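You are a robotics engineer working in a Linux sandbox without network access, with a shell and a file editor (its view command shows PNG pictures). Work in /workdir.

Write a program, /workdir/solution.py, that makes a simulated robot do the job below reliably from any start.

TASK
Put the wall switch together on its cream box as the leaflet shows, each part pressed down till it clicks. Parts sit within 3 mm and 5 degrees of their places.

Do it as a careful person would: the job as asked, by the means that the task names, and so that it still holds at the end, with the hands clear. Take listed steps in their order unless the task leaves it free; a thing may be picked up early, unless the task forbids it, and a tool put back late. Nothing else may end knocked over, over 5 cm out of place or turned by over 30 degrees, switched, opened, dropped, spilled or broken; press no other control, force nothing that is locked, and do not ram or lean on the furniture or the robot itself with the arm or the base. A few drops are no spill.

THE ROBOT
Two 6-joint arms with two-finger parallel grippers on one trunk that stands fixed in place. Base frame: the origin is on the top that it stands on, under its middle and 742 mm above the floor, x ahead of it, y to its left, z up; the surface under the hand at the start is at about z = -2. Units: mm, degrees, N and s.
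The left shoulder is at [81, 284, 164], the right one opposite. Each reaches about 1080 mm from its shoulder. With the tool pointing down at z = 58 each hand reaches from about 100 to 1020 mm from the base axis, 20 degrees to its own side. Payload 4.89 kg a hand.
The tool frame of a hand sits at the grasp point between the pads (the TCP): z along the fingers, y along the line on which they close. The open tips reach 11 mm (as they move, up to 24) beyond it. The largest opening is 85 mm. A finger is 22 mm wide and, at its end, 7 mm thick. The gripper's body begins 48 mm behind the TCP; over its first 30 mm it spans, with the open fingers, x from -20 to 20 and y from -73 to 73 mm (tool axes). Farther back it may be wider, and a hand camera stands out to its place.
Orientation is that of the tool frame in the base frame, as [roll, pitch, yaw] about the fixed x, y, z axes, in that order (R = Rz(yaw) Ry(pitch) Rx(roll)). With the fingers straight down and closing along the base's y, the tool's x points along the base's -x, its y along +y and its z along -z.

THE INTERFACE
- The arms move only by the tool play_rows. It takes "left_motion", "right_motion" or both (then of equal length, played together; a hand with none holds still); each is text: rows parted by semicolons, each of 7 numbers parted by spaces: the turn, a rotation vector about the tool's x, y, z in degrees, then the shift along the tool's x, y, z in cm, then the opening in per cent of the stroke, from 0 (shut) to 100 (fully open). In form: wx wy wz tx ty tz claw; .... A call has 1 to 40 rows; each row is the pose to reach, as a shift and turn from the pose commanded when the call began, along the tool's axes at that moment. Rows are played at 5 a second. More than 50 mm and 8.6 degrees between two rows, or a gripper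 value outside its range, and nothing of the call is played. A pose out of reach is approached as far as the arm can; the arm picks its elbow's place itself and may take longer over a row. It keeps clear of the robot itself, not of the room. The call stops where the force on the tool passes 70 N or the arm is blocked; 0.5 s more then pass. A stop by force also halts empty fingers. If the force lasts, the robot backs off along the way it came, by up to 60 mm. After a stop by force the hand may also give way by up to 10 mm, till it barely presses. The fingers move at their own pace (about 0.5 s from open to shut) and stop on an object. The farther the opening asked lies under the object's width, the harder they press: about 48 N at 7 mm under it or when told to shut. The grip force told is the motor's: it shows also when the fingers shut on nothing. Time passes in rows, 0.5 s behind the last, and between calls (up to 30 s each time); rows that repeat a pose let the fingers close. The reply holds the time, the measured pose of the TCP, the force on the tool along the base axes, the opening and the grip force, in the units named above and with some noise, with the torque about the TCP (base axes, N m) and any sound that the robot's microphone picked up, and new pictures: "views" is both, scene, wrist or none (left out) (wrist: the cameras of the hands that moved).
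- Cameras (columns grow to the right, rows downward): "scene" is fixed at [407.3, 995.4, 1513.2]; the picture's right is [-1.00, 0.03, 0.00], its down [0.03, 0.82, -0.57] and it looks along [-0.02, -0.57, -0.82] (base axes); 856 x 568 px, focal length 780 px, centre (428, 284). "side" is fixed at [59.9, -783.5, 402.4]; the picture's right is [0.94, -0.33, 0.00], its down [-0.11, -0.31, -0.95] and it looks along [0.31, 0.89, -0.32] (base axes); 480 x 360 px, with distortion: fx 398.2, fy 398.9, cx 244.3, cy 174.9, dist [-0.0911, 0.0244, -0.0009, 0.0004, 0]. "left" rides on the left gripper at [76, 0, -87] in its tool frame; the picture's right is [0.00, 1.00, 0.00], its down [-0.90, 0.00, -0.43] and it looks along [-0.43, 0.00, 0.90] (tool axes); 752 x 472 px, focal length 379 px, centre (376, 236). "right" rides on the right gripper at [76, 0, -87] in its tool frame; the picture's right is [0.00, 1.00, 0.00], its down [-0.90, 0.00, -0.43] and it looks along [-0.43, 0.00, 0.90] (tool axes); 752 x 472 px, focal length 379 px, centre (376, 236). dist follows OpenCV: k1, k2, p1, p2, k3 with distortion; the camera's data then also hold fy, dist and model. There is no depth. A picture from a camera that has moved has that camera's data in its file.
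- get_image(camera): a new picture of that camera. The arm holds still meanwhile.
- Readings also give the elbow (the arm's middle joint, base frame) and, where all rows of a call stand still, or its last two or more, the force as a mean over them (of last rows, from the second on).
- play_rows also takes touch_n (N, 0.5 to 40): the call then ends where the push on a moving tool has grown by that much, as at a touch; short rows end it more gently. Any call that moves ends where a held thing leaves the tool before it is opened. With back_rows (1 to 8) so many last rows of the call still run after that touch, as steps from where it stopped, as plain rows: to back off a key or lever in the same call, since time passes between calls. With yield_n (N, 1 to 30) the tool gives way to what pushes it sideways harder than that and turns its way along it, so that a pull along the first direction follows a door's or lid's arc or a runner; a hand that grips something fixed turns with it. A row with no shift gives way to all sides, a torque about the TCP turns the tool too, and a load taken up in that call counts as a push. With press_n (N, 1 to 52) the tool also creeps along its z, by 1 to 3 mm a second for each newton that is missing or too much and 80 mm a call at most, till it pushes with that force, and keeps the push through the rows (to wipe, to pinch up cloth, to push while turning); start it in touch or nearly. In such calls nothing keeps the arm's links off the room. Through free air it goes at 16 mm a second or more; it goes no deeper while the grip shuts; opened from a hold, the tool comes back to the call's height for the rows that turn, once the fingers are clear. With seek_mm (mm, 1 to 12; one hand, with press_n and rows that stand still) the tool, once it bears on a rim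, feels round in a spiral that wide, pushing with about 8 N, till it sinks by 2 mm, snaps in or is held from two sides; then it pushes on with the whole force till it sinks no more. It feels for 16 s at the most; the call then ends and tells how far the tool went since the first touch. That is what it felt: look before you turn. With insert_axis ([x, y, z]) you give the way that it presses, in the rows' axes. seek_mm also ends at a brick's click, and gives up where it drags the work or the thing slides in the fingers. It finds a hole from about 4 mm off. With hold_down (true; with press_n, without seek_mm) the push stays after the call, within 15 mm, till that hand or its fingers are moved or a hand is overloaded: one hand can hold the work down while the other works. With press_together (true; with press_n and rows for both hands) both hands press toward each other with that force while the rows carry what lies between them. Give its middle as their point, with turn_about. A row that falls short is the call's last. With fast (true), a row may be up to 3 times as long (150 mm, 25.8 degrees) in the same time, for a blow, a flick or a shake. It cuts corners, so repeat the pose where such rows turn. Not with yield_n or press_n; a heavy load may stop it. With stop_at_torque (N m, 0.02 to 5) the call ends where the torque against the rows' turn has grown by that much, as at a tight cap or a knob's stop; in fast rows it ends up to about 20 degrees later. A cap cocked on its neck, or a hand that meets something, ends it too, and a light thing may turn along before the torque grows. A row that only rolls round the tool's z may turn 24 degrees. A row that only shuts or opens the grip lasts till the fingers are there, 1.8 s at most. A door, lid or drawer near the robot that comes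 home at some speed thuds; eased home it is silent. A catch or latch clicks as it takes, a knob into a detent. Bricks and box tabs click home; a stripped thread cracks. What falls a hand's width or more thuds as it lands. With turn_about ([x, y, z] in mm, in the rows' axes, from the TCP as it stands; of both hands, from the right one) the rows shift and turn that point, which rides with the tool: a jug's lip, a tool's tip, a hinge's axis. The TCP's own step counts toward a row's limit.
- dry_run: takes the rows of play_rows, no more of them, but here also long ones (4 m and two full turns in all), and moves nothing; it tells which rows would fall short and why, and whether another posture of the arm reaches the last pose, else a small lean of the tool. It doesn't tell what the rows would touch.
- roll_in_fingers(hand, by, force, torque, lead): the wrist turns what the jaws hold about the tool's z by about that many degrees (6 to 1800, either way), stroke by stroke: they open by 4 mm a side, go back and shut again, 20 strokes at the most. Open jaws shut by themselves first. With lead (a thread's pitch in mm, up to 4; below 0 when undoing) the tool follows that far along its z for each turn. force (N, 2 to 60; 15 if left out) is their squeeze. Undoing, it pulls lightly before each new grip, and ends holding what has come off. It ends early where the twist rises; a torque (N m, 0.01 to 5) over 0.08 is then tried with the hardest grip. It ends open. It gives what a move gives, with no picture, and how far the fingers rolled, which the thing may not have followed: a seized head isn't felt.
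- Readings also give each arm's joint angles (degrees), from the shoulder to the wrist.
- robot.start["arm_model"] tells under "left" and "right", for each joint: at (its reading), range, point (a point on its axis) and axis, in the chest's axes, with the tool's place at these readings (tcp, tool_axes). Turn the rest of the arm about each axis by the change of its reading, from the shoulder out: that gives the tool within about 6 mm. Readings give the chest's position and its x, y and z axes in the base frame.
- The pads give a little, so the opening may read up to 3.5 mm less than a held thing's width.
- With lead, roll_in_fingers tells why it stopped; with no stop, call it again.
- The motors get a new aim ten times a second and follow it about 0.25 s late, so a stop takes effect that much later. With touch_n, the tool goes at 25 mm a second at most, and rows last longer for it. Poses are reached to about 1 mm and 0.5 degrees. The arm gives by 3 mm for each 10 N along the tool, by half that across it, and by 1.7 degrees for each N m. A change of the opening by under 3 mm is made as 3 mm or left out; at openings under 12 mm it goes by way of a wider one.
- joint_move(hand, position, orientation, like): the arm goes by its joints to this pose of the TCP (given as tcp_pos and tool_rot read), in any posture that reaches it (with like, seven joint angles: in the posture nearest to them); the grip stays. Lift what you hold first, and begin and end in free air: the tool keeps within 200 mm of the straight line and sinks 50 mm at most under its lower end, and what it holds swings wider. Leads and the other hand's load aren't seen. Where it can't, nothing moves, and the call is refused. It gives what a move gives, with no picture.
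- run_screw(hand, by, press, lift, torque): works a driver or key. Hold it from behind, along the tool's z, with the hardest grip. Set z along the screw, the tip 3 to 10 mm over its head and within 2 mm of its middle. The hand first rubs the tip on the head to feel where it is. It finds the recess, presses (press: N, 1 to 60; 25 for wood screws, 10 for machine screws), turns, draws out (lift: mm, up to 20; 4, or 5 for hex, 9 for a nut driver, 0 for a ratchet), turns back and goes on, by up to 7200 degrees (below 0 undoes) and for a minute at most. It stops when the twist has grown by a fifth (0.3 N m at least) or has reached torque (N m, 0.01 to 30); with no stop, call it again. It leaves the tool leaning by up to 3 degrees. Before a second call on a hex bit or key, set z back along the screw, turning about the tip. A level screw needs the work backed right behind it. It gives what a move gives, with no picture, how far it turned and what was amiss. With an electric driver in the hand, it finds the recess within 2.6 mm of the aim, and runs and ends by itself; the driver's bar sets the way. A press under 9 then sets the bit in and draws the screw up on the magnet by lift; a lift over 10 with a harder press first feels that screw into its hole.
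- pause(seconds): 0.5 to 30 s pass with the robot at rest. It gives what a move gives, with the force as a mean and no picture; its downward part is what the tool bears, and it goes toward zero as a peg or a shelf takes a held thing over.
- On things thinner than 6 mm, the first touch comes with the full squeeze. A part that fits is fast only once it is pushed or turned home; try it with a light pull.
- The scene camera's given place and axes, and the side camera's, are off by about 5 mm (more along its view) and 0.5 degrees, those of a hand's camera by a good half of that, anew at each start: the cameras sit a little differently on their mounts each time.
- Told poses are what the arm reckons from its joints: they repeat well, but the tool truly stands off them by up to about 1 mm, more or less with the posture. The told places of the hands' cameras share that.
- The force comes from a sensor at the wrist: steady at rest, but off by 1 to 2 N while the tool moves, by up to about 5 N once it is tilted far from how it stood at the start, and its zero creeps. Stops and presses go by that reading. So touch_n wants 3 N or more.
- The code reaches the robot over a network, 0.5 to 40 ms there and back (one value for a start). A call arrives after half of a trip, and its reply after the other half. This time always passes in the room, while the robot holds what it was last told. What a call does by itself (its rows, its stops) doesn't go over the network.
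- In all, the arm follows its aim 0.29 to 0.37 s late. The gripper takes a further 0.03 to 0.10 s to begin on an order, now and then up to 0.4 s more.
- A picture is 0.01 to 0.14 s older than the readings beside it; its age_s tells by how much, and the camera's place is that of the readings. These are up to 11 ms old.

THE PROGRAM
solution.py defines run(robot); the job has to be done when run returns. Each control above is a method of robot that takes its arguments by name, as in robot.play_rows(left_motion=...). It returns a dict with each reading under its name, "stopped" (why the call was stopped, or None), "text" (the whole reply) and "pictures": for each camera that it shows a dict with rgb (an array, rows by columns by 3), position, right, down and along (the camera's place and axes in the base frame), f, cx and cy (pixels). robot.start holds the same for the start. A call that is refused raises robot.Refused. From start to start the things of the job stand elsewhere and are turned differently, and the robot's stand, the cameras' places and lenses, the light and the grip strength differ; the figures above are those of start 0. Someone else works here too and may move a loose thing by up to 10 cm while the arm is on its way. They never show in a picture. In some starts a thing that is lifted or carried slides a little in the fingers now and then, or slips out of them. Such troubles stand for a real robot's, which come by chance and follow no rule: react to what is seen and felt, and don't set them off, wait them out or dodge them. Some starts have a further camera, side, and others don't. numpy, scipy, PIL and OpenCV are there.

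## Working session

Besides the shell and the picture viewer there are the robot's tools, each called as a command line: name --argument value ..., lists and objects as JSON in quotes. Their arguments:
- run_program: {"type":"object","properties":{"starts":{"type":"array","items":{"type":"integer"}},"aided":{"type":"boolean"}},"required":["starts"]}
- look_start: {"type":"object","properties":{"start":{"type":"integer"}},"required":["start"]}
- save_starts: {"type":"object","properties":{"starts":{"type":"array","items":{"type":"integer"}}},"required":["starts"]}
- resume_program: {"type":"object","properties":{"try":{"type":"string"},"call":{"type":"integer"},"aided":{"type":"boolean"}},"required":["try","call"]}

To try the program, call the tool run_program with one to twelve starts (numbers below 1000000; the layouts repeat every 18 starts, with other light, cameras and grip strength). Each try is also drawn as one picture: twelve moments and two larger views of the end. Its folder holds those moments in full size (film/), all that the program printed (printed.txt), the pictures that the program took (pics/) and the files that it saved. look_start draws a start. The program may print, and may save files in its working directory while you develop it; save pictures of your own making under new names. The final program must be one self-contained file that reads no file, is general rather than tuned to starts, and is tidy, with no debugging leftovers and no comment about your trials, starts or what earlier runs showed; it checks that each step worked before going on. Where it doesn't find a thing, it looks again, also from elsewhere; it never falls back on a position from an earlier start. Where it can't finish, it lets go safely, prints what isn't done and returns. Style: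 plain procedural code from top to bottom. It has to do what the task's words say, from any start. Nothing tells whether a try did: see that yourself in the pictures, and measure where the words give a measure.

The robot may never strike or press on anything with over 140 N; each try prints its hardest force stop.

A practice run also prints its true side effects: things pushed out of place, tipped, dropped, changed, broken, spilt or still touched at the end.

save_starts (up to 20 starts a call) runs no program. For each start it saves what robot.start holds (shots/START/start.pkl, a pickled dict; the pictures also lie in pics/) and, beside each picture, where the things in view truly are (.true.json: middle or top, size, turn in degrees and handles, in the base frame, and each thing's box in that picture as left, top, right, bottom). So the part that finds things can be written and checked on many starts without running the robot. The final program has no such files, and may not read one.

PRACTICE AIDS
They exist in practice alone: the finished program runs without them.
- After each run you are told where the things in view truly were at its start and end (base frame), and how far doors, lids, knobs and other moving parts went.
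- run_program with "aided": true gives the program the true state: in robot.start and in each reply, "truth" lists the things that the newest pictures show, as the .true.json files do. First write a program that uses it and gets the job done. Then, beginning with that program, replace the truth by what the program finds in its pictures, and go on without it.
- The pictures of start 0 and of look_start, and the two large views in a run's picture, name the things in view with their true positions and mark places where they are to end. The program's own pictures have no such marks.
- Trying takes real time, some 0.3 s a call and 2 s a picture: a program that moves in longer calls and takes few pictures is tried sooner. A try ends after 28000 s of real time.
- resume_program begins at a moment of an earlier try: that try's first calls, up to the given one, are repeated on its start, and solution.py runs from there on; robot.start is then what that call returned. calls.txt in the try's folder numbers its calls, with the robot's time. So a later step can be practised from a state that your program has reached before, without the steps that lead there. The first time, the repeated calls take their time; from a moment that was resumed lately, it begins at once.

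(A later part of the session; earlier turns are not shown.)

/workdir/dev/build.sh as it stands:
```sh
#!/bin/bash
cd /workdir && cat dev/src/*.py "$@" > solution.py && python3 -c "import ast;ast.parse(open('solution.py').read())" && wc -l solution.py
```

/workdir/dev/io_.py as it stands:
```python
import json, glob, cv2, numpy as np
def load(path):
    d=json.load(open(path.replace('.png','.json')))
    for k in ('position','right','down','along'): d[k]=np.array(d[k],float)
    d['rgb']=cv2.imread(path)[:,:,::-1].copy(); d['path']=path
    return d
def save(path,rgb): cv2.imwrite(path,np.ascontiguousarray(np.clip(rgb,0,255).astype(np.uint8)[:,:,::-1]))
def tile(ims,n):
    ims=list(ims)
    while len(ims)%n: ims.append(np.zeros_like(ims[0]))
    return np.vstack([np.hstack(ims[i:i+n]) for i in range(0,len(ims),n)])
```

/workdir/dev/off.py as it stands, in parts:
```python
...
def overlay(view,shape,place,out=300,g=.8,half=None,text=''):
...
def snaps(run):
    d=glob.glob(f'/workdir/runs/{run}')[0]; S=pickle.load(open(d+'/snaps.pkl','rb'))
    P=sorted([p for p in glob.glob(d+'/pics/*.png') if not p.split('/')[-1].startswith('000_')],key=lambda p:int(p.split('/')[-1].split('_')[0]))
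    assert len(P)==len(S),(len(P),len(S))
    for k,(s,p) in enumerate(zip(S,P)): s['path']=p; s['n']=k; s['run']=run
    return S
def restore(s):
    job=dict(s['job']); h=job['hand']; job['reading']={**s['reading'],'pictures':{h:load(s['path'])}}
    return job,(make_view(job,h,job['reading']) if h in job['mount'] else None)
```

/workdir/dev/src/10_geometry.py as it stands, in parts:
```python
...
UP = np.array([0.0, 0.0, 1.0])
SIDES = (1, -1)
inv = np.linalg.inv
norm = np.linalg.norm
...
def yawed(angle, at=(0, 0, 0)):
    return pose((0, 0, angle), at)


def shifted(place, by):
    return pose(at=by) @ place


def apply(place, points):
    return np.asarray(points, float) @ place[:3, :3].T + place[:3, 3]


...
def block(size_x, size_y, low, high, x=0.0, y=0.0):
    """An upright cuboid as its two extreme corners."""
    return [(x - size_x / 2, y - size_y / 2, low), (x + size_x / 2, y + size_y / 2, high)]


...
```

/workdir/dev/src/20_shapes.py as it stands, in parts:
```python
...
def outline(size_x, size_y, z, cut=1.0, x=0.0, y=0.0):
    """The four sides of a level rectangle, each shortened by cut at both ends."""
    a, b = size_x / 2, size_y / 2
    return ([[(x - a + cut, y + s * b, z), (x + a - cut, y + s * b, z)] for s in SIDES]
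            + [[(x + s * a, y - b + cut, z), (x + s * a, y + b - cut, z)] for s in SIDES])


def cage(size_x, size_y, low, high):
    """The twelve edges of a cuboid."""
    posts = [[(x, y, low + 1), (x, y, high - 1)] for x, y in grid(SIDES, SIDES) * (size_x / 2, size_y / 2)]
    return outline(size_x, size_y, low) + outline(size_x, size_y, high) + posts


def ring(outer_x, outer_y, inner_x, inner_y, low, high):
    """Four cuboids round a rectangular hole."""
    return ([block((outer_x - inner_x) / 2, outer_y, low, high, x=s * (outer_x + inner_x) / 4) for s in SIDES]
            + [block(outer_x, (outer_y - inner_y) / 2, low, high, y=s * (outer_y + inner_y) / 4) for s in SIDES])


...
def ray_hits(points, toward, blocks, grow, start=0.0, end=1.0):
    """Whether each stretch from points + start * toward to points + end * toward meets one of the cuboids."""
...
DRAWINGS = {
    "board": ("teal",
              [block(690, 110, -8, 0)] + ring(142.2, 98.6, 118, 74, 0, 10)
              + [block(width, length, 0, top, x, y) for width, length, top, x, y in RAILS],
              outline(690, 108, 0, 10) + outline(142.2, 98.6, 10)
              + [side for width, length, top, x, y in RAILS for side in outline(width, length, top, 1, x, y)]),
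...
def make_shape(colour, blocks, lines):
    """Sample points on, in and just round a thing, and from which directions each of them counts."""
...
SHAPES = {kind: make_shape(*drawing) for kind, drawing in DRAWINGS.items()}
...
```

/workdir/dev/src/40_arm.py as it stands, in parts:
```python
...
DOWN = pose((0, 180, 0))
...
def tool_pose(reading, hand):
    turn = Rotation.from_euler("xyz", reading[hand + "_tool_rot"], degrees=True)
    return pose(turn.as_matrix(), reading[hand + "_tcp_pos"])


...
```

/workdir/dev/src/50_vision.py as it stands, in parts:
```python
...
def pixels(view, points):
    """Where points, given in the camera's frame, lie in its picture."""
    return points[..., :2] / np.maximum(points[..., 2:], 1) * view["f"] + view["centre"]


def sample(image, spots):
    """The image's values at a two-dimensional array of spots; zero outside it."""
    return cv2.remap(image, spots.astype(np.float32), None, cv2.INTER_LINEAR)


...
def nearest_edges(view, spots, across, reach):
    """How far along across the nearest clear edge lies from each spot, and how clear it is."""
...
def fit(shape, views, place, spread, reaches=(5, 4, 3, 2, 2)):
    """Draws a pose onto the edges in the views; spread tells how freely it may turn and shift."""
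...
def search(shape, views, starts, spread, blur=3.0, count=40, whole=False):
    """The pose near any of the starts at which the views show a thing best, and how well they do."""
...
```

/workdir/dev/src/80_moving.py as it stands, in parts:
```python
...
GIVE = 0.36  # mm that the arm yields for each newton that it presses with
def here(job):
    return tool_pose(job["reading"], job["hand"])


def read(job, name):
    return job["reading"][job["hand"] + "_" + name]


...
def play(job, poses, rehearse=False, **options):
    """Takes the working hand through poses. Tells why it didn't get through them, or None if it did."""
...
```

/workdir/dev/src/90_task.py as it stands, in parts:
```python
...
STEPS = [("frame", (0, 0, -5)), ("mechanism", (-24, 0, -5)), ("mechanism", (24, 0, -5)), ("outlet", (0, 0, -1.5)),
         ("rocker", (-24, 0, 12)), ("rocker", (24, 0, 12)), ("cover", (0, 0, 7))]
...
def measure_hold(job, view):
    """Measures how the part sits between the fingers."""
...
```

View /workdir/dev/m1.png

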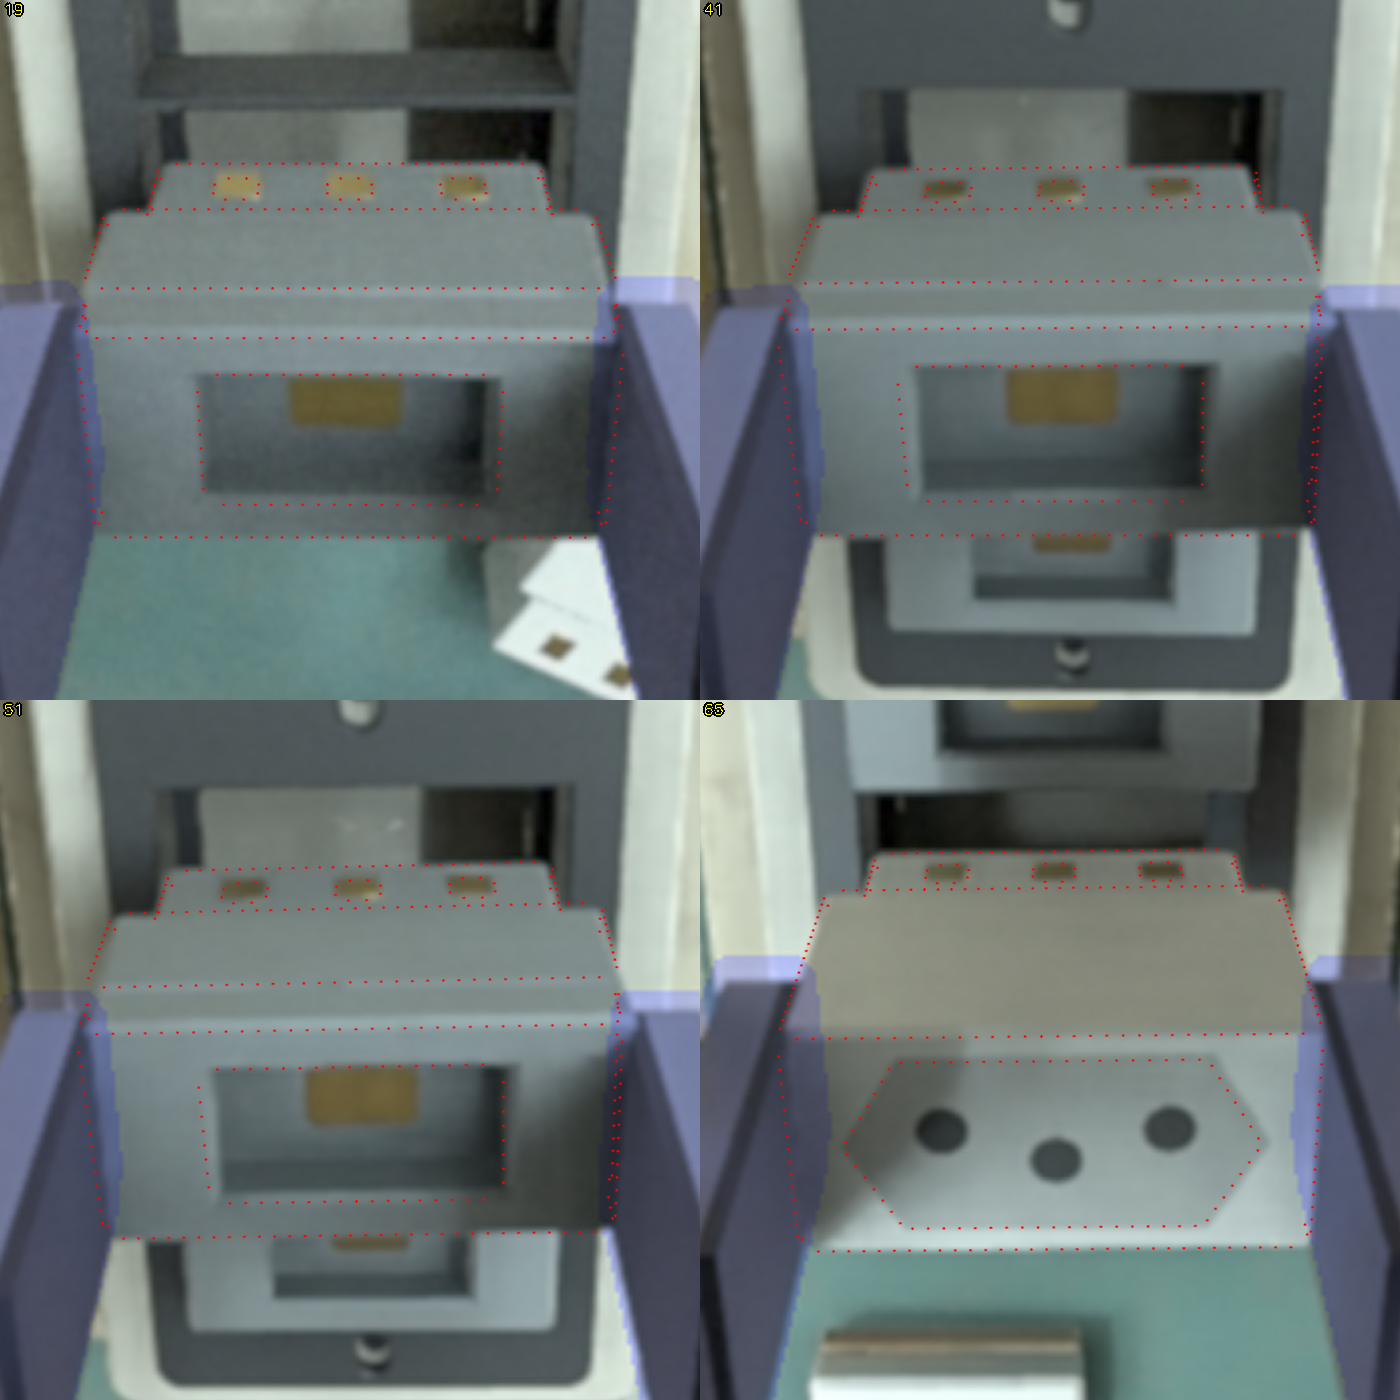

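```bash
cd /workdir && grep -B12 "PRESS mechanism held 12 proud 11.9" runs/010_start15/log.txt | cut -c1-170;  grep -B7 "PRESS mechanism held 12 proud 13.6" runs/010_start15/log.txt | cut -c1-170; grep -B5 "PRESS outlet held 12 proud 10.6" runs/010_start15/log.txt | cut -c1-170;  grep -B28 "PRESS mechanism shut 56 proud -1.5" runs/010_start15/log.txt | cut -c1-170; grep -A14 "PRESS outlet held 12 proud 10.4" <(grep -v '^    ' runs/010_start15/log.txt | grep -E "^(PRESS|HOLD)")
```

```text
HOLD mechanism shift [-0.7  0.7  1.4] turn [-1.   1.2  0.2]
search ['line_up'] other 0.63 [250.1  46.6  36.4] y-100.6 t0.0 (0.1s)
     150.2 line_up/feel_to l [254.7, 68.6, 94.8] [-179.1, 1.5, -100.8] [-0.3, -0.5, 1.0] 45.1 55.5  
    PIC 19
search ['measure_hold'] mechanism 0.39 [-0.6  0.6 30.3] y-179.4 t178.8 (0.2s)
HOLD mechanism shift [ 0.1 -0.1 -0.7] turn [ 0.8 -0.1  0.4]
search ['line_up'] other 0.65 [250.1  46.6  36.6] y-100.7 t0.0 (0.2s)
     151.9 line_up/feel_to l [254.8, 68.9, 87.6] [180.0, 1.3, -99.9] [-0.3, -0.3, 0.7] 45.1 55.8  
     155.0 put_in/feel_to l [255.2, 68.5, 74.1] [180.0, 1.3, -99.9] [-1.0, -1.0, 0.8] 45.1 55.6  ose now lies on the row's line, as far along as the tool got
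     156.0 put_in/press l [255.2, 68.4, 73.9] [-179.7, 1.2, -99.9] [-2.4, 0.8, 8.4] 45.1 56.2  
     157.0 put_in/press l [255.3, 68.4, 73.8] [-179.6, 1.2, -99.9] [-2.9, -1.3, 11.1] 45.1 56.1  
     158.1 put_in/press l [255.4, 68.3, 74.0] [-179.9, 1.3, -99.9] [-1.0, 0.3, 3.6] 45.1 56.5  
PRESS mechanism held 12 proud 11.9 clicks 1
     287.0 put_in/press r [245.5, 24.0, 82.1] [-177.6, -1.0, -102.2] [-0.3, -0.5, -0.2] 45.1 45.6  
     288.0 put_in/press r [245.8, 23.9, 79.8] [-177.6, -1.0, -102.2] [0.1, -0.2, 0.0] 45.1 45.4  
     289.0 put_in/press r [245.7, 23.9, 76.7] [-177.6, -1.0, -102.2] [-0.1, -0.4, -0.2] 45.1 45.5  
     290.1 put_in/press r [245.6, 23.8, 74.7] [-177.7, -1.0, -102.2] [-0.5, -1.5, 2.6] 45.1 45.3  
     291.1 put_in/press r [245.7, 23.5, 74.0] [-177.9, -1.0, -102.1] [-1.2, -4.2, 9.8] 45.1 45.9  
     292.1 put_in/press r [245.9, 23.6, 73.7] [-178.0, -1.1, -102.0] [-0.5, -6.8, 13.8] 44.9 45.5  
     293.7 put_in/press r [245.6, 23.8, 74.0] [-177.9, -0.9, -102.0] [0.1, -3.4, 1.3] 44.9 55.7  
PRESS mechanism held 12 proud 13.6 clicks 2
     507.0 put_in/press r [251.7, 47.5, 80.6] [-179.7, -1.4, 78.7] [0.2, -0.3, -0.3] 44.9 56.1  
     508.0 put_in/press r [251.4, 47.4, 78.3] [-179.7, -1.4, 78.7] [0.0, -0.3, -0.2] 44.9 55.6  
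     509.1 put_in/press r [251.5, 47.3, 76.3] [-179.8, -1.4, 78.7] [-0.4, -1.6, 3.6] 44.9 56.1  
     510.1 put_in/press r [251.5, 46.9, 75.9] [-179.8, -1.4, 78.7] [-1.3, -3.8, 10.1] 44.9 56.0  
     511.1 put_in/press r [251.5, 47.1, 76.0] [-179.8, -1.2, 78.6] [0.4, -3.1, 1.6] 44.9 56.1  
PRESS outlet held 12 proud 10.6 clicks 3
search ['measure_hold'] mechanism 0.33 [ 0.7 -0.3 29. ] y179.0 t178.1 (0.2s)
HOLD mechanism shift [-0.2  0.1  0.6] turn [-1.  -1.5 -0.4]
search ['line_up'] other 0.72 [250.7  45.6  36.3] y-100.6 t0.0 (0.2s)
     418.1 line_up/feel_to r [245.6, 24.1, 94.3] [-179.8, -1.9, -101.7] [0.6, -0.3, 0.1] 45.1 55.9  
     422.5 put_in/feel_to r [246.2, 23.3, 71.1] [-179.8, -2.0, -101.6] [0.2, -0.6, -0.2] 45.1 55.9  ose now lies on the row's line, as far along as the tool got
     423.5 put_in/press r [246.0, 23.3, 68.3] [-179.4, -1.8, -101.6] [0.3, -0.5, 0.0] 45.1 56.2  
     424.5 put_in/press r [245.9, 23.3, 65.3] [-179.4, -1.8, -101.6] [0.1, -0.6, 0.7] 45.1 56.0  
     425.5 put_in/press r [245.8, 23.2, 62.3] [-179.4, -1.8, -101.6] [0.2, -0.5, 0.4] 45.1 56.4  
     426.6 put_in/press r [245.9, 23.2, 61.4] [-179.6, -1.8, -101.6] [-0.8, -2.1, 6.0] 45.1 56.3  
     427.6 put_in/press r [246.0, 23.2, 61.3] [-179.7, -1.7, -101.5] [-1.3, -3.3, 10.6] 45.1 55.9  
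     428.6 put_in/press r [246.0, 23.2, 61.6] [-179.5, -1.8, -101.6] [0.0, -0.8, 1.1] 45.1 56.3  
PRESS mechanism held 12 proud 1.0 clicks 2
     429.6 put_in/press r [246.0, 23.2, 61.3] [-179.6, -1.7, -101.5] [-1.0, -2.7, 8.3] 45.1 55.9  
     430.6 put_in/press r [246.1, 23.2, 61.2] [-179.7, -1.7, -101.5] [-2.0, -4.8, 16.3] 45.1 56.4  
     431.7 put_in/press r [246.3, 23.2, 61.0] [-179.8, -1.6, -101.4] [-3.2, -6.9, 24.2] 45.1 56.0  
     432.7 put_in/press r [246.2, 23.3, 61.5] [-179.5, -1.7, -101.5] [0.2, -0.9, 1.1] 45.1 56.0  
PRESS mechanism held 26 proud 0.7 clicks 2
    PIC 57
     434.3 let_go/set_width r [246.3, 23.5, 60.6] [-179.5, -1.7, -101.5] [0.2, -0.4, 0.0] 52.8 0.0  
     435.9 put_in/let_go r [245.4, 23.4, 116.2] [-179.5, -1.7, -101.5] [0.0, -0.6, -0.6] 52.8 0.0  
     437.0 press_home/travel r [246.3, 22.3, 96.2] [180.0, 0.0, -100.9] [0.4, -0.6, 0.2] 0.0 42.4  
     440.4 press_home/feel_to r [246.4, 22.6, 71.3] [-180.0, 0.0, -100.5] [0.3, -0.3, 0.6] 0.0 46.9  ose now lies on the row's line, as far along as the tool got
     441.4 press_home/press r [246.5, 22.6, 71.1] [-180.0, -0.1, -100.4] [-0.8, -1.7, 8.1] 0.0 46.6  
     442.4 press_home/press r [246.7, 22.7, 71.0] [-180.0, -0.1, -100.3] [-1.7, -3.7, 15.7] 0.0 46.8  
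     443.5 press_home/press r [246.8, 22.7, 70.8] [-180.0, -0.1, -100.1] [-3.2, -5.7, 23.6] 0.0 46.8  
     444.5 press_home/press r [246.9, 22.9, 70.8] [-180.0, -0.1, -100.0] [-4.1, -7.3, 32.0] 0.0 46.8  
     445.5 press_home/press r [246.8, 22.8, 69.9] [-179.8, 0.0, -100.1] [-3.1, -9.0, 35.3] 0.0 46.4 snap 
     446.5 press_home/press r [246.6, 22.8, 70.2] [-179.9, 0.0, -100.4] [2.2, -0.5, 3.5] 0.0 46.9  
PRESS mechanism shut 56 proud -1.5 clicks 3
PRESS outlet held 12 proud 10.4 clicks 3
HOLD outlet shift [-0.5 -0.3 -0.1] turn [ 0.7  0.9 -0.1]
HOLD outlet shift [ 1.3  0.2 -1.5] turn [-0.8 -1.1  0. ]
PRESS outlet held 12 proud 1.2 clicks 3
PRESS outlet held 26 proud 0.1 clicks 4
HOLD rocker shift [ 2.4  0.8 -2.6] turn [-0.6  4.7 -0.6]
HOLD rocker shift [-2.  -0.5  2.6] turn [ 0.  -1.5  0.2]
PRESS rocker held 12 proud 1.0 clicks 5
HOLD rocker shift [-1.1 -0.6  1.5] turn [ 1.6 -0.3  0.7]
HOLD rocker shift [ 0.7  0.5 -1.1] turn [-0.   0.4  0.5]
PRESS rocker held 12 proud 2.5 clicks 5
PRESS rocker held 26 proud 0.1 clicks 6
HOLD cover shift [-0.1  0.2 -0.7] turn [-0.2 -1.7  0.2]
HOLD cover shift [ 0.3  0.2 -0.5] turn [ 0.1 -0.1 -0.1]
PRESS cover held 12 proud 1.1 clicks 6
```

```bash
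cd /workdir && grep -n " 158.1 \| 293.7 " runs/010_start15/calls.txt; cat > dev/exp_seek.py <<'EOF'

np.set_printoptions(precision=1, suppress=True, linewidth=220)
def run(robot):
    job = {"robot": robot, "reading": robot.start, "hand": "left", "width": 36, "held": None, "clicks": 0}
    def say(tag): print(tag, read(job,'tcp_pos'), read(job,'tool_rot'), read(job,'ft_force'), job['reading']['clock'], job['clicks'], (job['reading']['stopped'] or '')[:200])
    def seek(mm=2.5,n=10,rows=3):
        play(job,[here(job)]*rows,press_n=n,seek_mm=mm); say('  seek')
    def goto(T):
        play(job,[shifted(here(job),UP*(GIVE*max(0,read(job,'ft_force')[2])+max(2,T[2,3]+4-here(job)[2,3])))]*2); play(job,[T]*2)
    say('start'); print({k:v for k,v in robot.dry_run(left_motion='0 0 0 0 0 -1 42').items()})
    seek(); print({k:v for k,v in job['reading'].items() if k not in ('truth','text','arm_model')})
    C=here(job); C=yawed(-100.7+180,(C[0,3],C[1,3],77))@DOWN
    for dx,dy,yaw in ((0,0,0),(.5,0,0),(-.5,0,0),(0,.5,0),(0,-.5,0),(1,0,0),(-1,0,0),(0,1,0),(0,-1,0),(1.5,1.5,0),(-1.3,1.3,0),(0,0,1.5),(0,0,-1.5),(1,1,2.5),(1,-1,-3)):
        goto(C@yawed(yaw,(dx,dy,0)))
        play(job,[here(job)]*8,press_n=6); say(f'{dx} {dy} {yaw}')
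        if here(job)[2,3]>68: seek()
EOF
dev/build.sh dev/exp_seek.py
```

```text
112:112 158.1 s play_rows
225:225 293.7 s play_rows
1331 solution.py
```

resume_program --try "010_start15" --call 112

```text
start 15: the program ran to its end; ended at 278 s after 59 calls; force stops 0; side effects: wsw switch2 is still touched; picture: runs/011_start15/film.png
truly, at the start (base frame, mm): support frame middle [309.0, 339.0, 8.0], turned -110.0 degrees; switch mechanism middle [267.0, 235.0, 16.0], turned -98.0 degrees; switch mechanism middle [306.0, 132.0, 11.0], turned -177.0 degrees; slim outlet insert middle [224.0, 152.0, 11.0], turned 95.0 degrees; rocker key middle [211.0, -65.0, 7.0], turned -101.0 degrees; rocker key middle [255.0, -132.0, 7.0], turned 135.0 degrees; cover plate middle [230.0, -259.0, 8.0], turned -156.0 degrees; wall switch leaflet middle [507.0, 31.0, 125.0], turned -99.0 degrees
truly, at the end (base frame, mm): support frame middle [249.0, 44.0, 31.0], turned -101.0 degrees; switch mechanism middle [275.0, 206.0, 11.0], turned -94.0 degrees; switch mechanism middle [253.0, 67.0, 32.0], turned -101.0 degrees; slim outlet insert middle [224.0, 152.0, 11.0], turned 95.0 degrees; rocker key middle [211.0, -65.0, 7.0], turned -101.0 degrees; rocker key middle [255.0, -132.0, 7.0], turned 135.0 degrees; cover plate middle [231.0, -259.0, 8.0], turned -156.0 degrees; surface box middle [249.0, 44.0, 18.0], turned -101.0 degrees; wall switch board middle [250.0, 45.0, 1.0], turned -101.0 degrees; wall switch leaflet middle [507.0, 31.0, 125.0], turned -99.0 degrees
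, -0.3, 2.1] 197.3 0 stopped in row 3 (left hand): it sank and bears again, or is held from two sides; the commanded pose is now the measured one
1 0 0 [255.9, 67.6, 74.4] [-179.6, 0.1, -100.9] [-1.5, 0.5, 6.0] 201.5 0 
  seek [255.3, 66.9, 63.7] [179.3, -0.1, -100.8] [-1.0, -0.1, 2.2] 204.5 0 stopped in row 3 (left hand): it sank and bears again, or is held from two sides; the commanded pose is now the measured one
-1 0 0 [256.2, 69.2, 73.8] [-179.7, 0.2, -100.8] [-2.7, 0.8, 8.0] 208.8 0 
  seek [256.2, 69.2, 63.8] [179.0, -1.2, -100.7] [-1.1, 0.3, 1.1] 211.8 0 stopped in row 3 (left hand): it sank and bears again, or is held from two sides; the commanded pose is now the measured one
0 1 0 [254.9, 68.8, 63.6] [-179.7, 0.1, -100.7] [-1.6, -0.2, 4.7] 216.1 0 
0 -1 0 [256.7, 67.9, 74.5] [179.9, 0.0, -100.6] [-2.0, 0.8, 6.2] 220.3 0 
  seek [255.7, 68.2, 63.7] [178.9, -0.7, -100.9] [-1.1, 0.2, 1.1] 223.4 0 stopped in row 3 (left hand): it sank and bears again, or is held from two sides; the commanded pose is now the measured one
1.5 1.5 0 [254.0, 67.1, 66.1] [179.7, 0.1, -100.9] [-0.1, -0.2, 0.2] 227.7 0 
-1.3 1.3 0 [254.8, 69.9, 74.0] [-179.5, 0.1, -100.5] [-1.0, -2.2, 5.4] 232.0 0 
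  seek [254.8, 68.8, 63.4] [179.4, 0.5, -100.1] [-0.8, -0.4, 2.4] 236.4 0 stopped in row 3 (left hand): it sank and bears again, or is held from two sides; the commanded pose is now the measured one
0 0 1.5 [255.8, 68.8, 74.9] [-179.9, 0.3, -102.2] [-1.4, 0.2, 4.3] 240.7 0 
  seek [254.1, 69.0, 63.7] [179.1, 0.0, -101.2] [-0.4, -0.9, 1.8] 245.8 0 stopped in row 3 (left hand): it sank and bears again, or is held from two sides; the commanded pose is now the measured one
0 0 -1.5 [255.5, 68.3, 75.5] [-179.8, -0.2, -99.1] [-1.2, 0.7, 3.7] 250.1 0 
  seek [254.0, 68.6, 63.5] [-180.0, 0.1, -99.8] [-1.0, -0.6, 2.2] 256.5 0 stopped in row 3 (left hand): it sank and bears again, or is held from two sides; the commanded pose is now the measured one
1 1 2.5 [255.0, 67.7, 74.9] [-179.9, 0.1, -103.0] [-2.0, 0.1, 4.3] 260.7 0 
  seek [253.4, 67.7, 63.6] [179.6, 0.5, -100.7] [-0.3, -0.2, 2.3] 266.9 0 stopped in row 3 (left hand): it sank and bears again, or is held from two sides; the commanded pose is now the measured one
1 -1 -3 [256.6, 66.7, 75.5] [-179.6, 0.1, -97.9] [-1.7, 0.3, 5.8] 271.1 0 
  seek [253.6, 67.6, 63.5] [178.9, -0.8, -100.7] [-0.7, -0.8, 1.5] 278.4 0 stopped in row 3 (left hand): it sank and bears again, or is held from two sides; the commanded pose is now the measured one
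```

```bash
cd /workdir && head -16 runs/011_start15/printed.txt | cut -c1-900 | sed 's/stopped in row 3 (left hand)://'
```

```text
start [255.3, 68.4, 73.9] [-179.9, 1.3, -99.9] [-1.0, 0.3, 3.6] 158.1 0 
{'stopped': None, 'text': 'every row is in reach', 'every row is in reach': '', 'pictures': {}}
  seek [255.6, 68.8, 63.4] [179.4, 0.7, -100.2] [-1.0, -0.1, 1.9] 161.5 0  it sank and bears again, or is held from two sides; the commanded pose is now the measured one
{'stopped': ' it sank and bears again, or is held from two sides; the commanded pose is now the measured one', 'clock': 161.5, 'left_tcp_pos': [255.6, 68.8, 63.4], 'left_tool_rot': [179.4, 0.7, -100.2], 'left_ft_force': [-1.0, -0.1, 1.9], 'left_moment': [0.0, -0.18, -0.01], 'left_gripper_width': 45.1, 'left_grasp_force': 55.6, 'left_joint angles': [41.7, 1.5, 0.0, 134.5, 135.1, 90.3, 121.4], 'left_elbow': [63.0, 407.9, 589.1], 'right_tcp_pos': [29.0, -226.4, 509.8], 'right_tool_rot': [-179.5, 0.0, 179.9], 'right_ft_force': [0.2, 0.2, 0.0], 'right_moment': [-0.03, 0.03, 0.0], 'right_gripper_width': 0.0, 'right_grasp_force': 42.1, 'right_joint angles': [56.5, -37.1, 0.0, 87.5, 50.0, 90.3, 56.7], 'right_elbow': [-86.9, -630.0, 502.9], "left joints allow a turn about the tool's z of": [290.0, -50.0], 'chest position': [-0.1, -0.0, 163.9], 'chest axes': [[1.0, 0.0
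0 0 0 [256.4, 68.5, 74.4] [-179.6, 0.1, -100.7] [-2.2, 0.6, 5.9] 165.8 0 
  seek [255.9, 68.7, 63.7] [179.3, -0.6, -101.0] [-1.8, -0.5, 2.1] 168.9 0  it sank and bears again, or is held from two sides; the commanded pose is now the measured one
0.5 0 0 [256.3, 68.0, 74.6] [-179.8, 0.2, -100.6] [-1.6, 0.2, 5.7] 173.1 0 
  seek [255.8, 68.5, 63.7] [179.2, -0.5, -100.7] [-1.7, -0.6, 1.5] 176.6 0  it sank and bears again, or is held from two sides; the commanded pose is now the measured one
-0.5 0 0 [255.7, 69.1, 73.8] [-179.6, -0.1, -100.7] [-2.0, 0.6, 5.7] 180.8 0 
  seek [256.0, 69.0, 63.7] [179.1, -0.7, -100.8] [-1.3, -0.8, 2.3] 183.8 0  it sank and bears again, or is held from two sides; the commanded pose is now the measured one
0 0.5 0 [255.5, 69.1, 63.9] [179.9, 0.0, -100.9] [-1.2, -0.3, 0.1] 188.1 0 
0 -0.5 0 [256.5, 68.0, 74.7] [-179.9, 0.2, -100.3] [-2.0, 0.8, 6.0] 192.3 0 
  seek [255.8, 68.3, 63.5] [179.3, -0.7, -100.9] [-1.0, -0.3, 2.1] 197.3 0  it sank and bears again, or is held from two sides; the commanded pose is now the measured one
1 0 0 [255.9, 67.6, 74.4] [-179.6, 0.1, -100.9] [-1.5, 0.5, 6.0] 201.5 0 
  seek [255.3, 66.9, 63.7] [179.3, -0.1, -100.8] [-1.0, -0.1, 2.2] 204.5 0  it sank and bears again, or is held from two sides; the commanded pose is now the measured one
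-1 0 0 [256.2, 69.2, 73.8] [-179.7, 0.2, -100.8] [-2.7, 0.8, 8.0] 208.8 0 
```

```bash
cd /workdir && cat > /tmp/t.py <<'EOF'
exec(open('/workdir/dev/off.py').read())
ims=[]
for run in ('010_start15','010_start2'):
    S=snaps(run)
    for kind in ('rocker','frame','cover'):
        s=[s for s in S if 'line_up' in s['where'] and s['job']['held']['part']['kind']==kind][1]
        job,v=restore(s); measure_hold(job,v); h=job['held']
        ims.append(overlay(v,SHAPES[kind],here(job)@inv(h['tool']),600,.8,text=str(s['n']))[60:540])
save('dev/m1.png',tile(ims,3))
EOF
python3 /tmp/t.py
```

```text
(no output)
```

View /workdir/dev/m1.png

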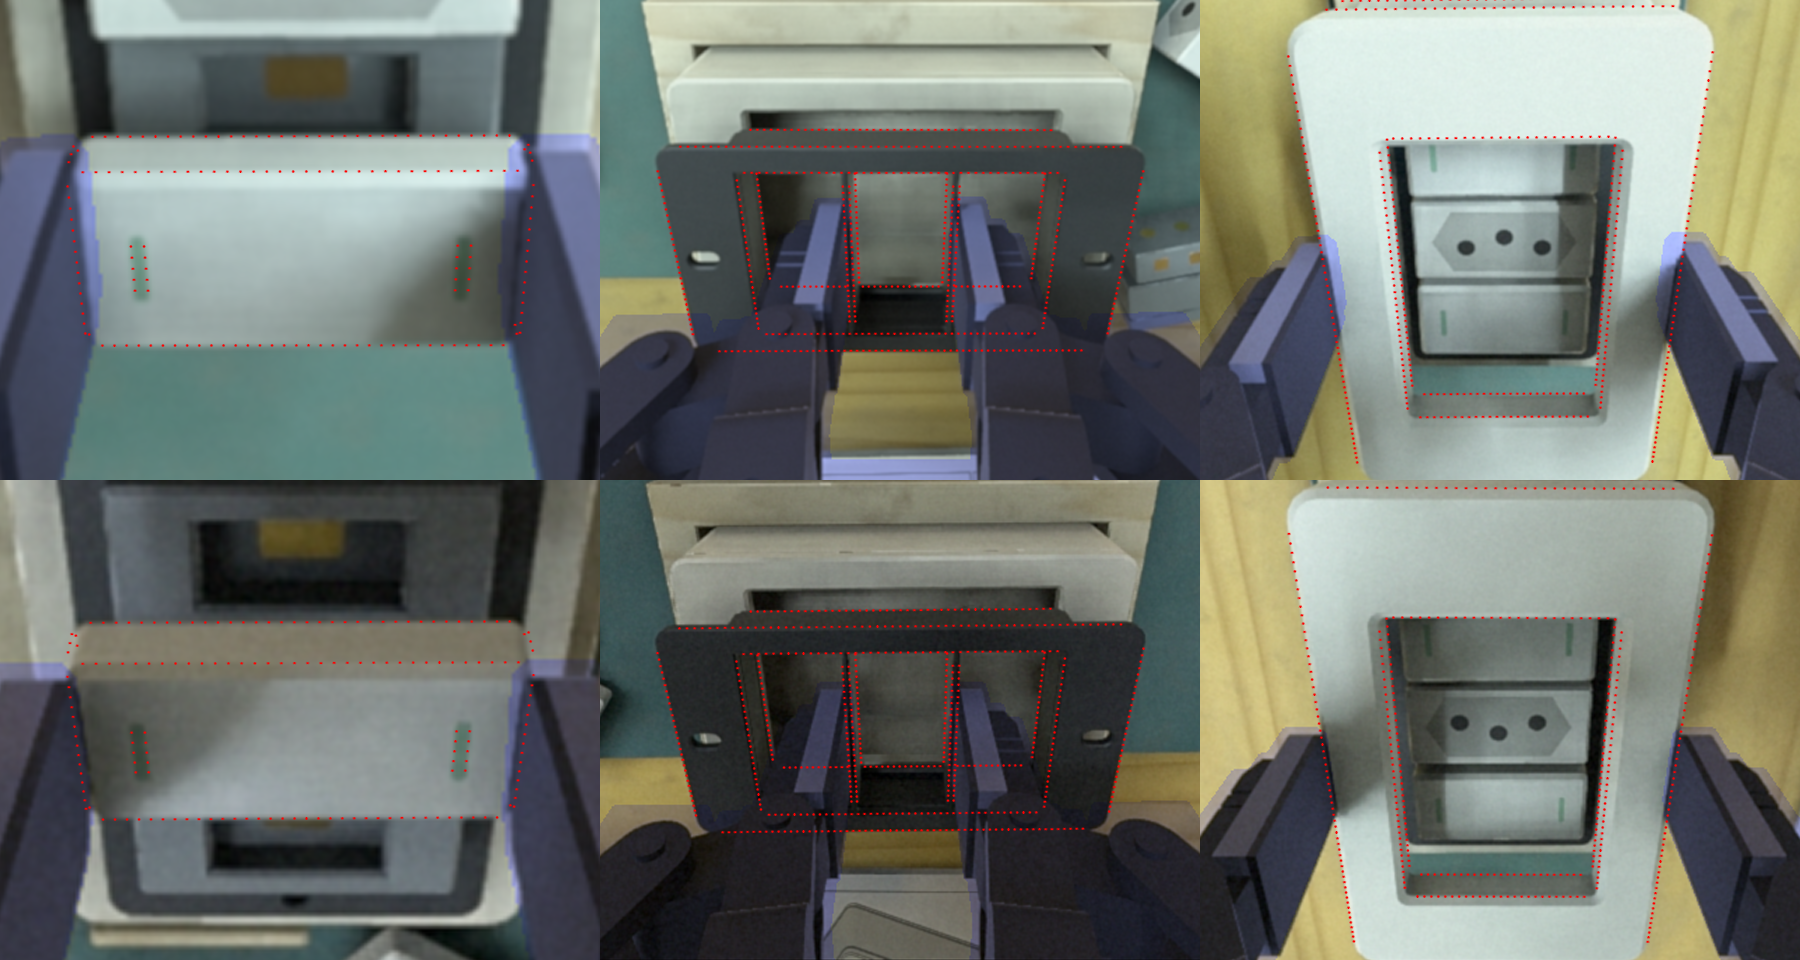

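```bash
cd /workdir && cat > /tmp/t.py <<'EOF'
exec(open('/workdir/dev/off.py').read())
ims=[]
def raw(v,shape,place,out=400):
    U=pixels(v,apply(inv(v['place'])@place,shape['corners'])); u=(U.min(0)+U.max(0))/2; half=(U.max(0)-U.min(0)).max()/2+5
    s=out/(2*half); M=np.array([[s,0,out/2-s*u[0]],[0,s,out/2-s*u[1]]])
    im=cv2.warpAffine(v['rgb'].astype(np.float32),M,(out,out),flags=cv2.INTER_LANCZOS4); lo,hi=np.percentile(im,(3,99.5))
    return np.clip((im-lo)/(hi-lo)*255,0,255).astype(np.uint8)
for kind,n in (('mechanism',4),('outlet',4),('rocker',4)):
    L=[]
    for run in ('010_start15','010_start2'):
        S=snaps(run)
        for k,s in enumerate(S):
            if s['where'][-1:]==['pick_up'] and STEPS[len(s['job']['done'])][0]==kind:
                T=tool_pose(s['reading'],s['job']['hand']); p=min(s['job']['loose'],key=lambda p:norm(p['place'][:3,3]-T[:3,3]))
                L+=[(S[k-1],p),(S[k-2],p)]
    for i in np.linspace(0,len(L)-1,n).astype(int):
        s,p=L[i]; job,v=restore(s); v['rgb']=job['reading']['pictures'][job['hand']]['rgb']; ims.append(raw(v,SHAPES[kind],p['place']))
save('dev/m1.png',tile(ims,4))
EOF
python3 /tmp/t.py
```

```text
(no output)
```

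View /workdir/dev/m1.png

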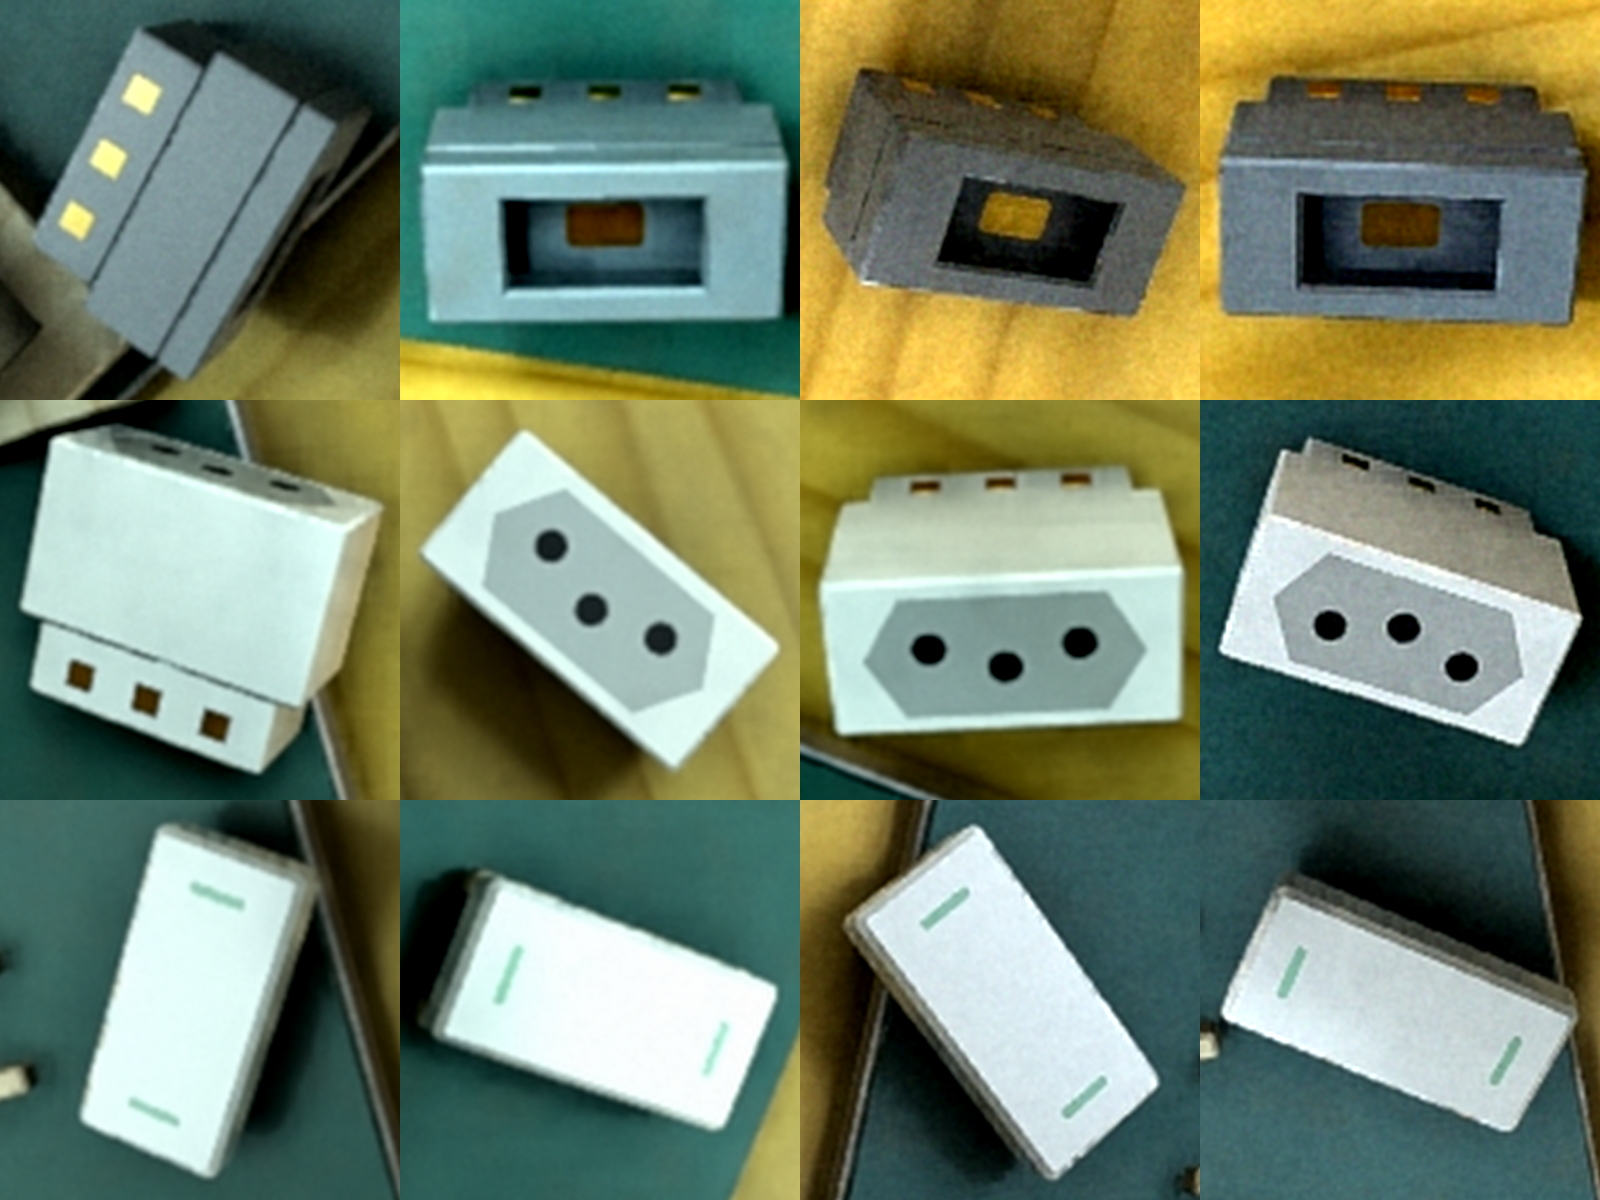

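```bash
cd /workdir && cat > dev/dimfit.py <<'EOF'
exec(open('/workdir/dev/off.py').read())
def instances(kind,runs):
    L=[]
    for run in runs:
        S=snaps(run)
        for k,s in enumerate(S):
            if len(s['job']['done'])>6 or STEPS[len(s['job']['done'])][0]!=kind: continue
            if s['where'][-1:]==['pick_up']:
                T=tool_pose(s['reading'],s['job']['hand']); p=min([p for p in s['job']['loose'] if p['kind']==kind],key=lambda p:norm(p['place'][:3,3]-T[:3,3]))
                for q in S[k-2:k+1]: L.append([restore(q)[1],p['place'],f"{run[9:]}:{q['n']}"])
            elif 'line_up' in s['where'] and 'line_up' in S[k-1]['where']:
                job,v=restore(s); L.append([v,here(job)@inv(job['held']['tool']),f"{run[9:]}:{s['n']}h"])
    for l in L:
        for k in ('teal','colourless','tone'): l[0].pop(k)
    return L
def dimfit(L,draw,x0,sig,blocks,reaches=(4,3,3,2,2,1.5,1.5,1.5)):
    x0=np.array(x0,float); x=x0.copy(); N=[max(2,int(norm(b-a))) for a,b in np.array(draw(x),float)]
    def pts(x):
        return np.vstack([a+(b-a)*((np.arange(n)+.5)/n)[:,None] for (a,b),n in zip(np.array(draw(x),float),N)])
    D=np.vstack([[(b-a)/norm(b-a)]*n for (a,b),n in zip(np.array(draw(x),float),N)])
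    J=np.stack([(pts(x+.01*e)-pts(x))/.01 for e in np.eye(len(x))],-1)
    sh=make_shape(None,blocks,draw(x))
    for l in L: l[1]=search(sh,[l[0]],[l[1]],(1,1,1,.6,.6,.6),2,1)[0]
    for reach in reaches:
        P=pts(x); H=np.diag(1/np.array(sig,float)**2); g=-H@(x-x0); sh['edges']=np.stack([P,D],1); res=[]
        for l in L:
            view=l[0]; place=l[1]=fit(sh,[view],l[1],np.array((5,5,5,5,5,5.)),(reach,reach))
            seen=inv(view['place'])@place; points=apply(seen,P)
            ok=np.flatnonzero(sample(view['free'],pixels(view,points)[None])[0]*~ray_hits(P,inv(seen)[:3,3]-P,blocks,-.6))
            points=points[ok]; spots=pixels(view,points); along=pixels(view,points+D[ok]@seen[:3,:3].T)-spots
            across=along[:,::-1]*(1,-1)/(norm(along,axis=1,keepdims=True)+1e-9)
            pull=np.column_stack([across,-np.sum(across*points[:,:2],1)/points[:,2]])*view['f']/points[:,2:]@seen[:3,:3]
            A=np.column_stack([np.radians(np.cross(P[ok],pull)),pull]); B=np.einsum('ni,nik->nk',pull,J[ok])
            off,clear=nearest_edges(view,spots,across,reach); w=clear/(1+(off/(.4*reach))**2)**2/3; res.append(np.sum(clear*(abs(off)<.5))/len(off))
            AA=inv(A.T*w@A+1e-3*np.eye(6)); AB=A.T*w@B
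            H+=B.T*w@B-AB.T@AA@AB; g+=B.T@(w*off)-AB.T@AA@(A.T@(w*off))
        x=x+np.linalg.solve(H,g); print(reach,round(np.mean(res),3),x)
    return x,make_shape(None,blocks,draw(x))
def posts(sx,sy,lo,hi): return cage(sx,sy,lo,hi)[8:]
def terms(z,s,p,x):
    return [[pt[::-1] for pt in side] for k in SIDES for y in (-p,0,p) for side in outline(s,s,x*k,0.4,z,y)]
def circle(x,y,z,r):
    P=[(x+r*np.cos(a),y+r*np.sin(a),z) for a in np.radians(np.arange(0,361,45))]; return list(map(list,zip(P,P[1:])))
if __name__=='__main__':
    kind=sys.argv[1]; L=instances(kind,sys.argv[2:]); print(len(L))
    if kind=='mechanism':
        draw=lambda x:outline(*x[0:3])+posts(x[0],x[1],-16,-4)+outline(*x[3:6])+posts(x[3],x[4],-4,16)+outline(*x[6:9])+outline(*x[9:11],15.7)+outline(*x[11:14])+outline(*x[14:17])+terms(*x[17:21])+outline(x[21],x[22],x[23])
        x0=[19,38,-16, 22,44.7,-4, 21.5,44.5,10, 21.4,44.4, 13,24.6,15.8, 8,10,10, -10.7,4.2,11,9.5, 12.5,24.5,10]; sig=[.5]*24; sig[19]=.01
        blocks=[block(19,38,-16,-3),block(22,45,-4,10)]+ring(22,45,12.6,24.6,9,15.7)
    if kind=='outlet':
        def draw(x):
            S=[(0,x[8]),(x[9],x[10]),(x[9],-x[10]),(0,-x[8]),(-x[9],-x[10]),(-x[9],x[10]),(0,x[8])]
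            return outline(*x[0:3])+posts(x[0],x[1],-19.5,-8)+outline(*x[3:6])+posts(x[3],x[4],-7.8,19.5)+outline(*x[6:8],x[18])+[[(*a,19.5),(*b,19.5)] for a,b in zip(S,S[1:])]+terms(*x[11:15])+circle(0,x[15],19.5,x[16])+circle(0,-x[15],19.5,x[16])+circle(x[17],0,19.5,x[16])
        x0=[19,38,-19.5,21.8,44.8,-7.8,21.8,44.8,17.8,8.5,13,-14.2,4.2,11,9.5,9.5,2.3,3,19.3]; sig=[.5]*19; sig[13]=.01
        blocks=DRAWINGS[kind][1]
    if kind=='rocker':
        draw=lambda x:outline(*x[0:3],2)+outline(*x[3:6],2)+outline(x[6],x[7],6.5)+[side for s in SIDES for side in outline(8,x[8],6.5,0.4,y=x[9]*s)]
        x0=[22,44.8,-.5,22,44.8,5.3,19.6,42.6,1.3,16]; sig=[.5]*10; sig[9]=.01
        blocks=[block(12,23,-6.5,0),block(22,45,-.5,5.8),block(20.6,43.6,0,6.5)]
    x,sh=dimfit(L,draw,x0,sig,blocks)
    save('dev/m1.png',tile([overlay(l[0],sh,l[1],400,text=l[2]) for l in [L[i] for i in np.linspace(0,len(L)-1,8).astype(int)]],4))
EOF
for k in outlet rocker mechanism; do python3 dev/dimfit.py $k 010_start15 010_start2 | sed -n '1p;2p;5p;$p'; done
```

```text
22
4 0.639 [ 18.94  37.87 -19.53  21.63  44.68  -7.84  21.88  44.89  17.98   8.59  13.01 -14.29   4.25  11.     9.76   9.51   2.25   2.09  19.19]
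2 0.749 [ 19.24  37.76 -19.66  21.5   44.63  -7.85  21.98  44.94  17.95   8.53  12.96 -14.4    4.23  11.     9.93   9.48   2.25   1.67  18.91]
1.5 0.761 [ 19.33  37.74 -19.71  21.45  44.66  -7.7   22.01  44.93  17.94   8.51  12.94 -14.42   4.23  11.     9.95   9.43   2.23   1.64  18.8 ]
16
4 0.73 [21.8  44.85 -0.76 22.   44.77  5.24 20.12 43.05  1.42 16.  ]
2 0.764 [21.85 44.88 -0.73 22.09 44.79  5.19 20.25 43.35  1.43 16.  ]
1.5 0.757 [21.9  44.85 -0.75 21.99 44.8   5.14 20.11 43.18  1.43 16.  ]
52
4 0.513 [ 19.    37.83 -15.94  21.8   44.53  -3.99  21.6   44.46   9.87  21.63  44.42  12.78  24.65  15.69   7.32   9.93   9.71 -10.76   4.27  11.     9.67  13.03  25.09  10.07]
2 0.675 [ 19.09  37.72 -15.93  21.47  44.49  -3.92  21.94  44.56   9.63  21.85  44.5   12.65  24.63  15.58   7.02   9.94   9.77 -10.75   4.32  11.     9.94  13.4   25.48  10.19]
1.5 0.695 [ 19.18  37.67 -15.88  21.37  44.47  -3.82  21.85  44.58   9.45  21.89  44.54  12.64  24.51  15.59   7.02   9.93   9.78 -10.68   4.31  11.     9.95  13.32  25.47  10.29]
```

```bash
cd /workdir && sed -i 's/circle(0,x\[15\]/circle(-x[17],x[15]/; s/circle(0,-x\[15\]/circle(-x[17],-x[15]/; s/9.5,9.5,2.3,3,19.3/9.5,9.5,2.3,1.5,19.3/' dev/dimfit.py && python3 dev/dimfit.py outlet 010_start15 010_start2 | tail -1; python3 dev/dimfit.py mechanism 010_start15 010_start2 | tail -1
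```

```text
1.5 0.815 [ 19.39  37.75 -19.74  21.39  44.62  -7.85  21.99  44.88  17.91   8.5   12.92 -14.44   4.24  11.     9.98   9.46   2.21   1.48  18.73]
1.5 0.695 [ 19.18  37.67 -15.88  21.37  44.47  -3.82  21.85  44.58   9.45  21.89  44.54  12.64  24.51  15.59   7.02   9.93   9.78 -10.68   4.31  11.     9.95  13.32  25.47  10.29]
```

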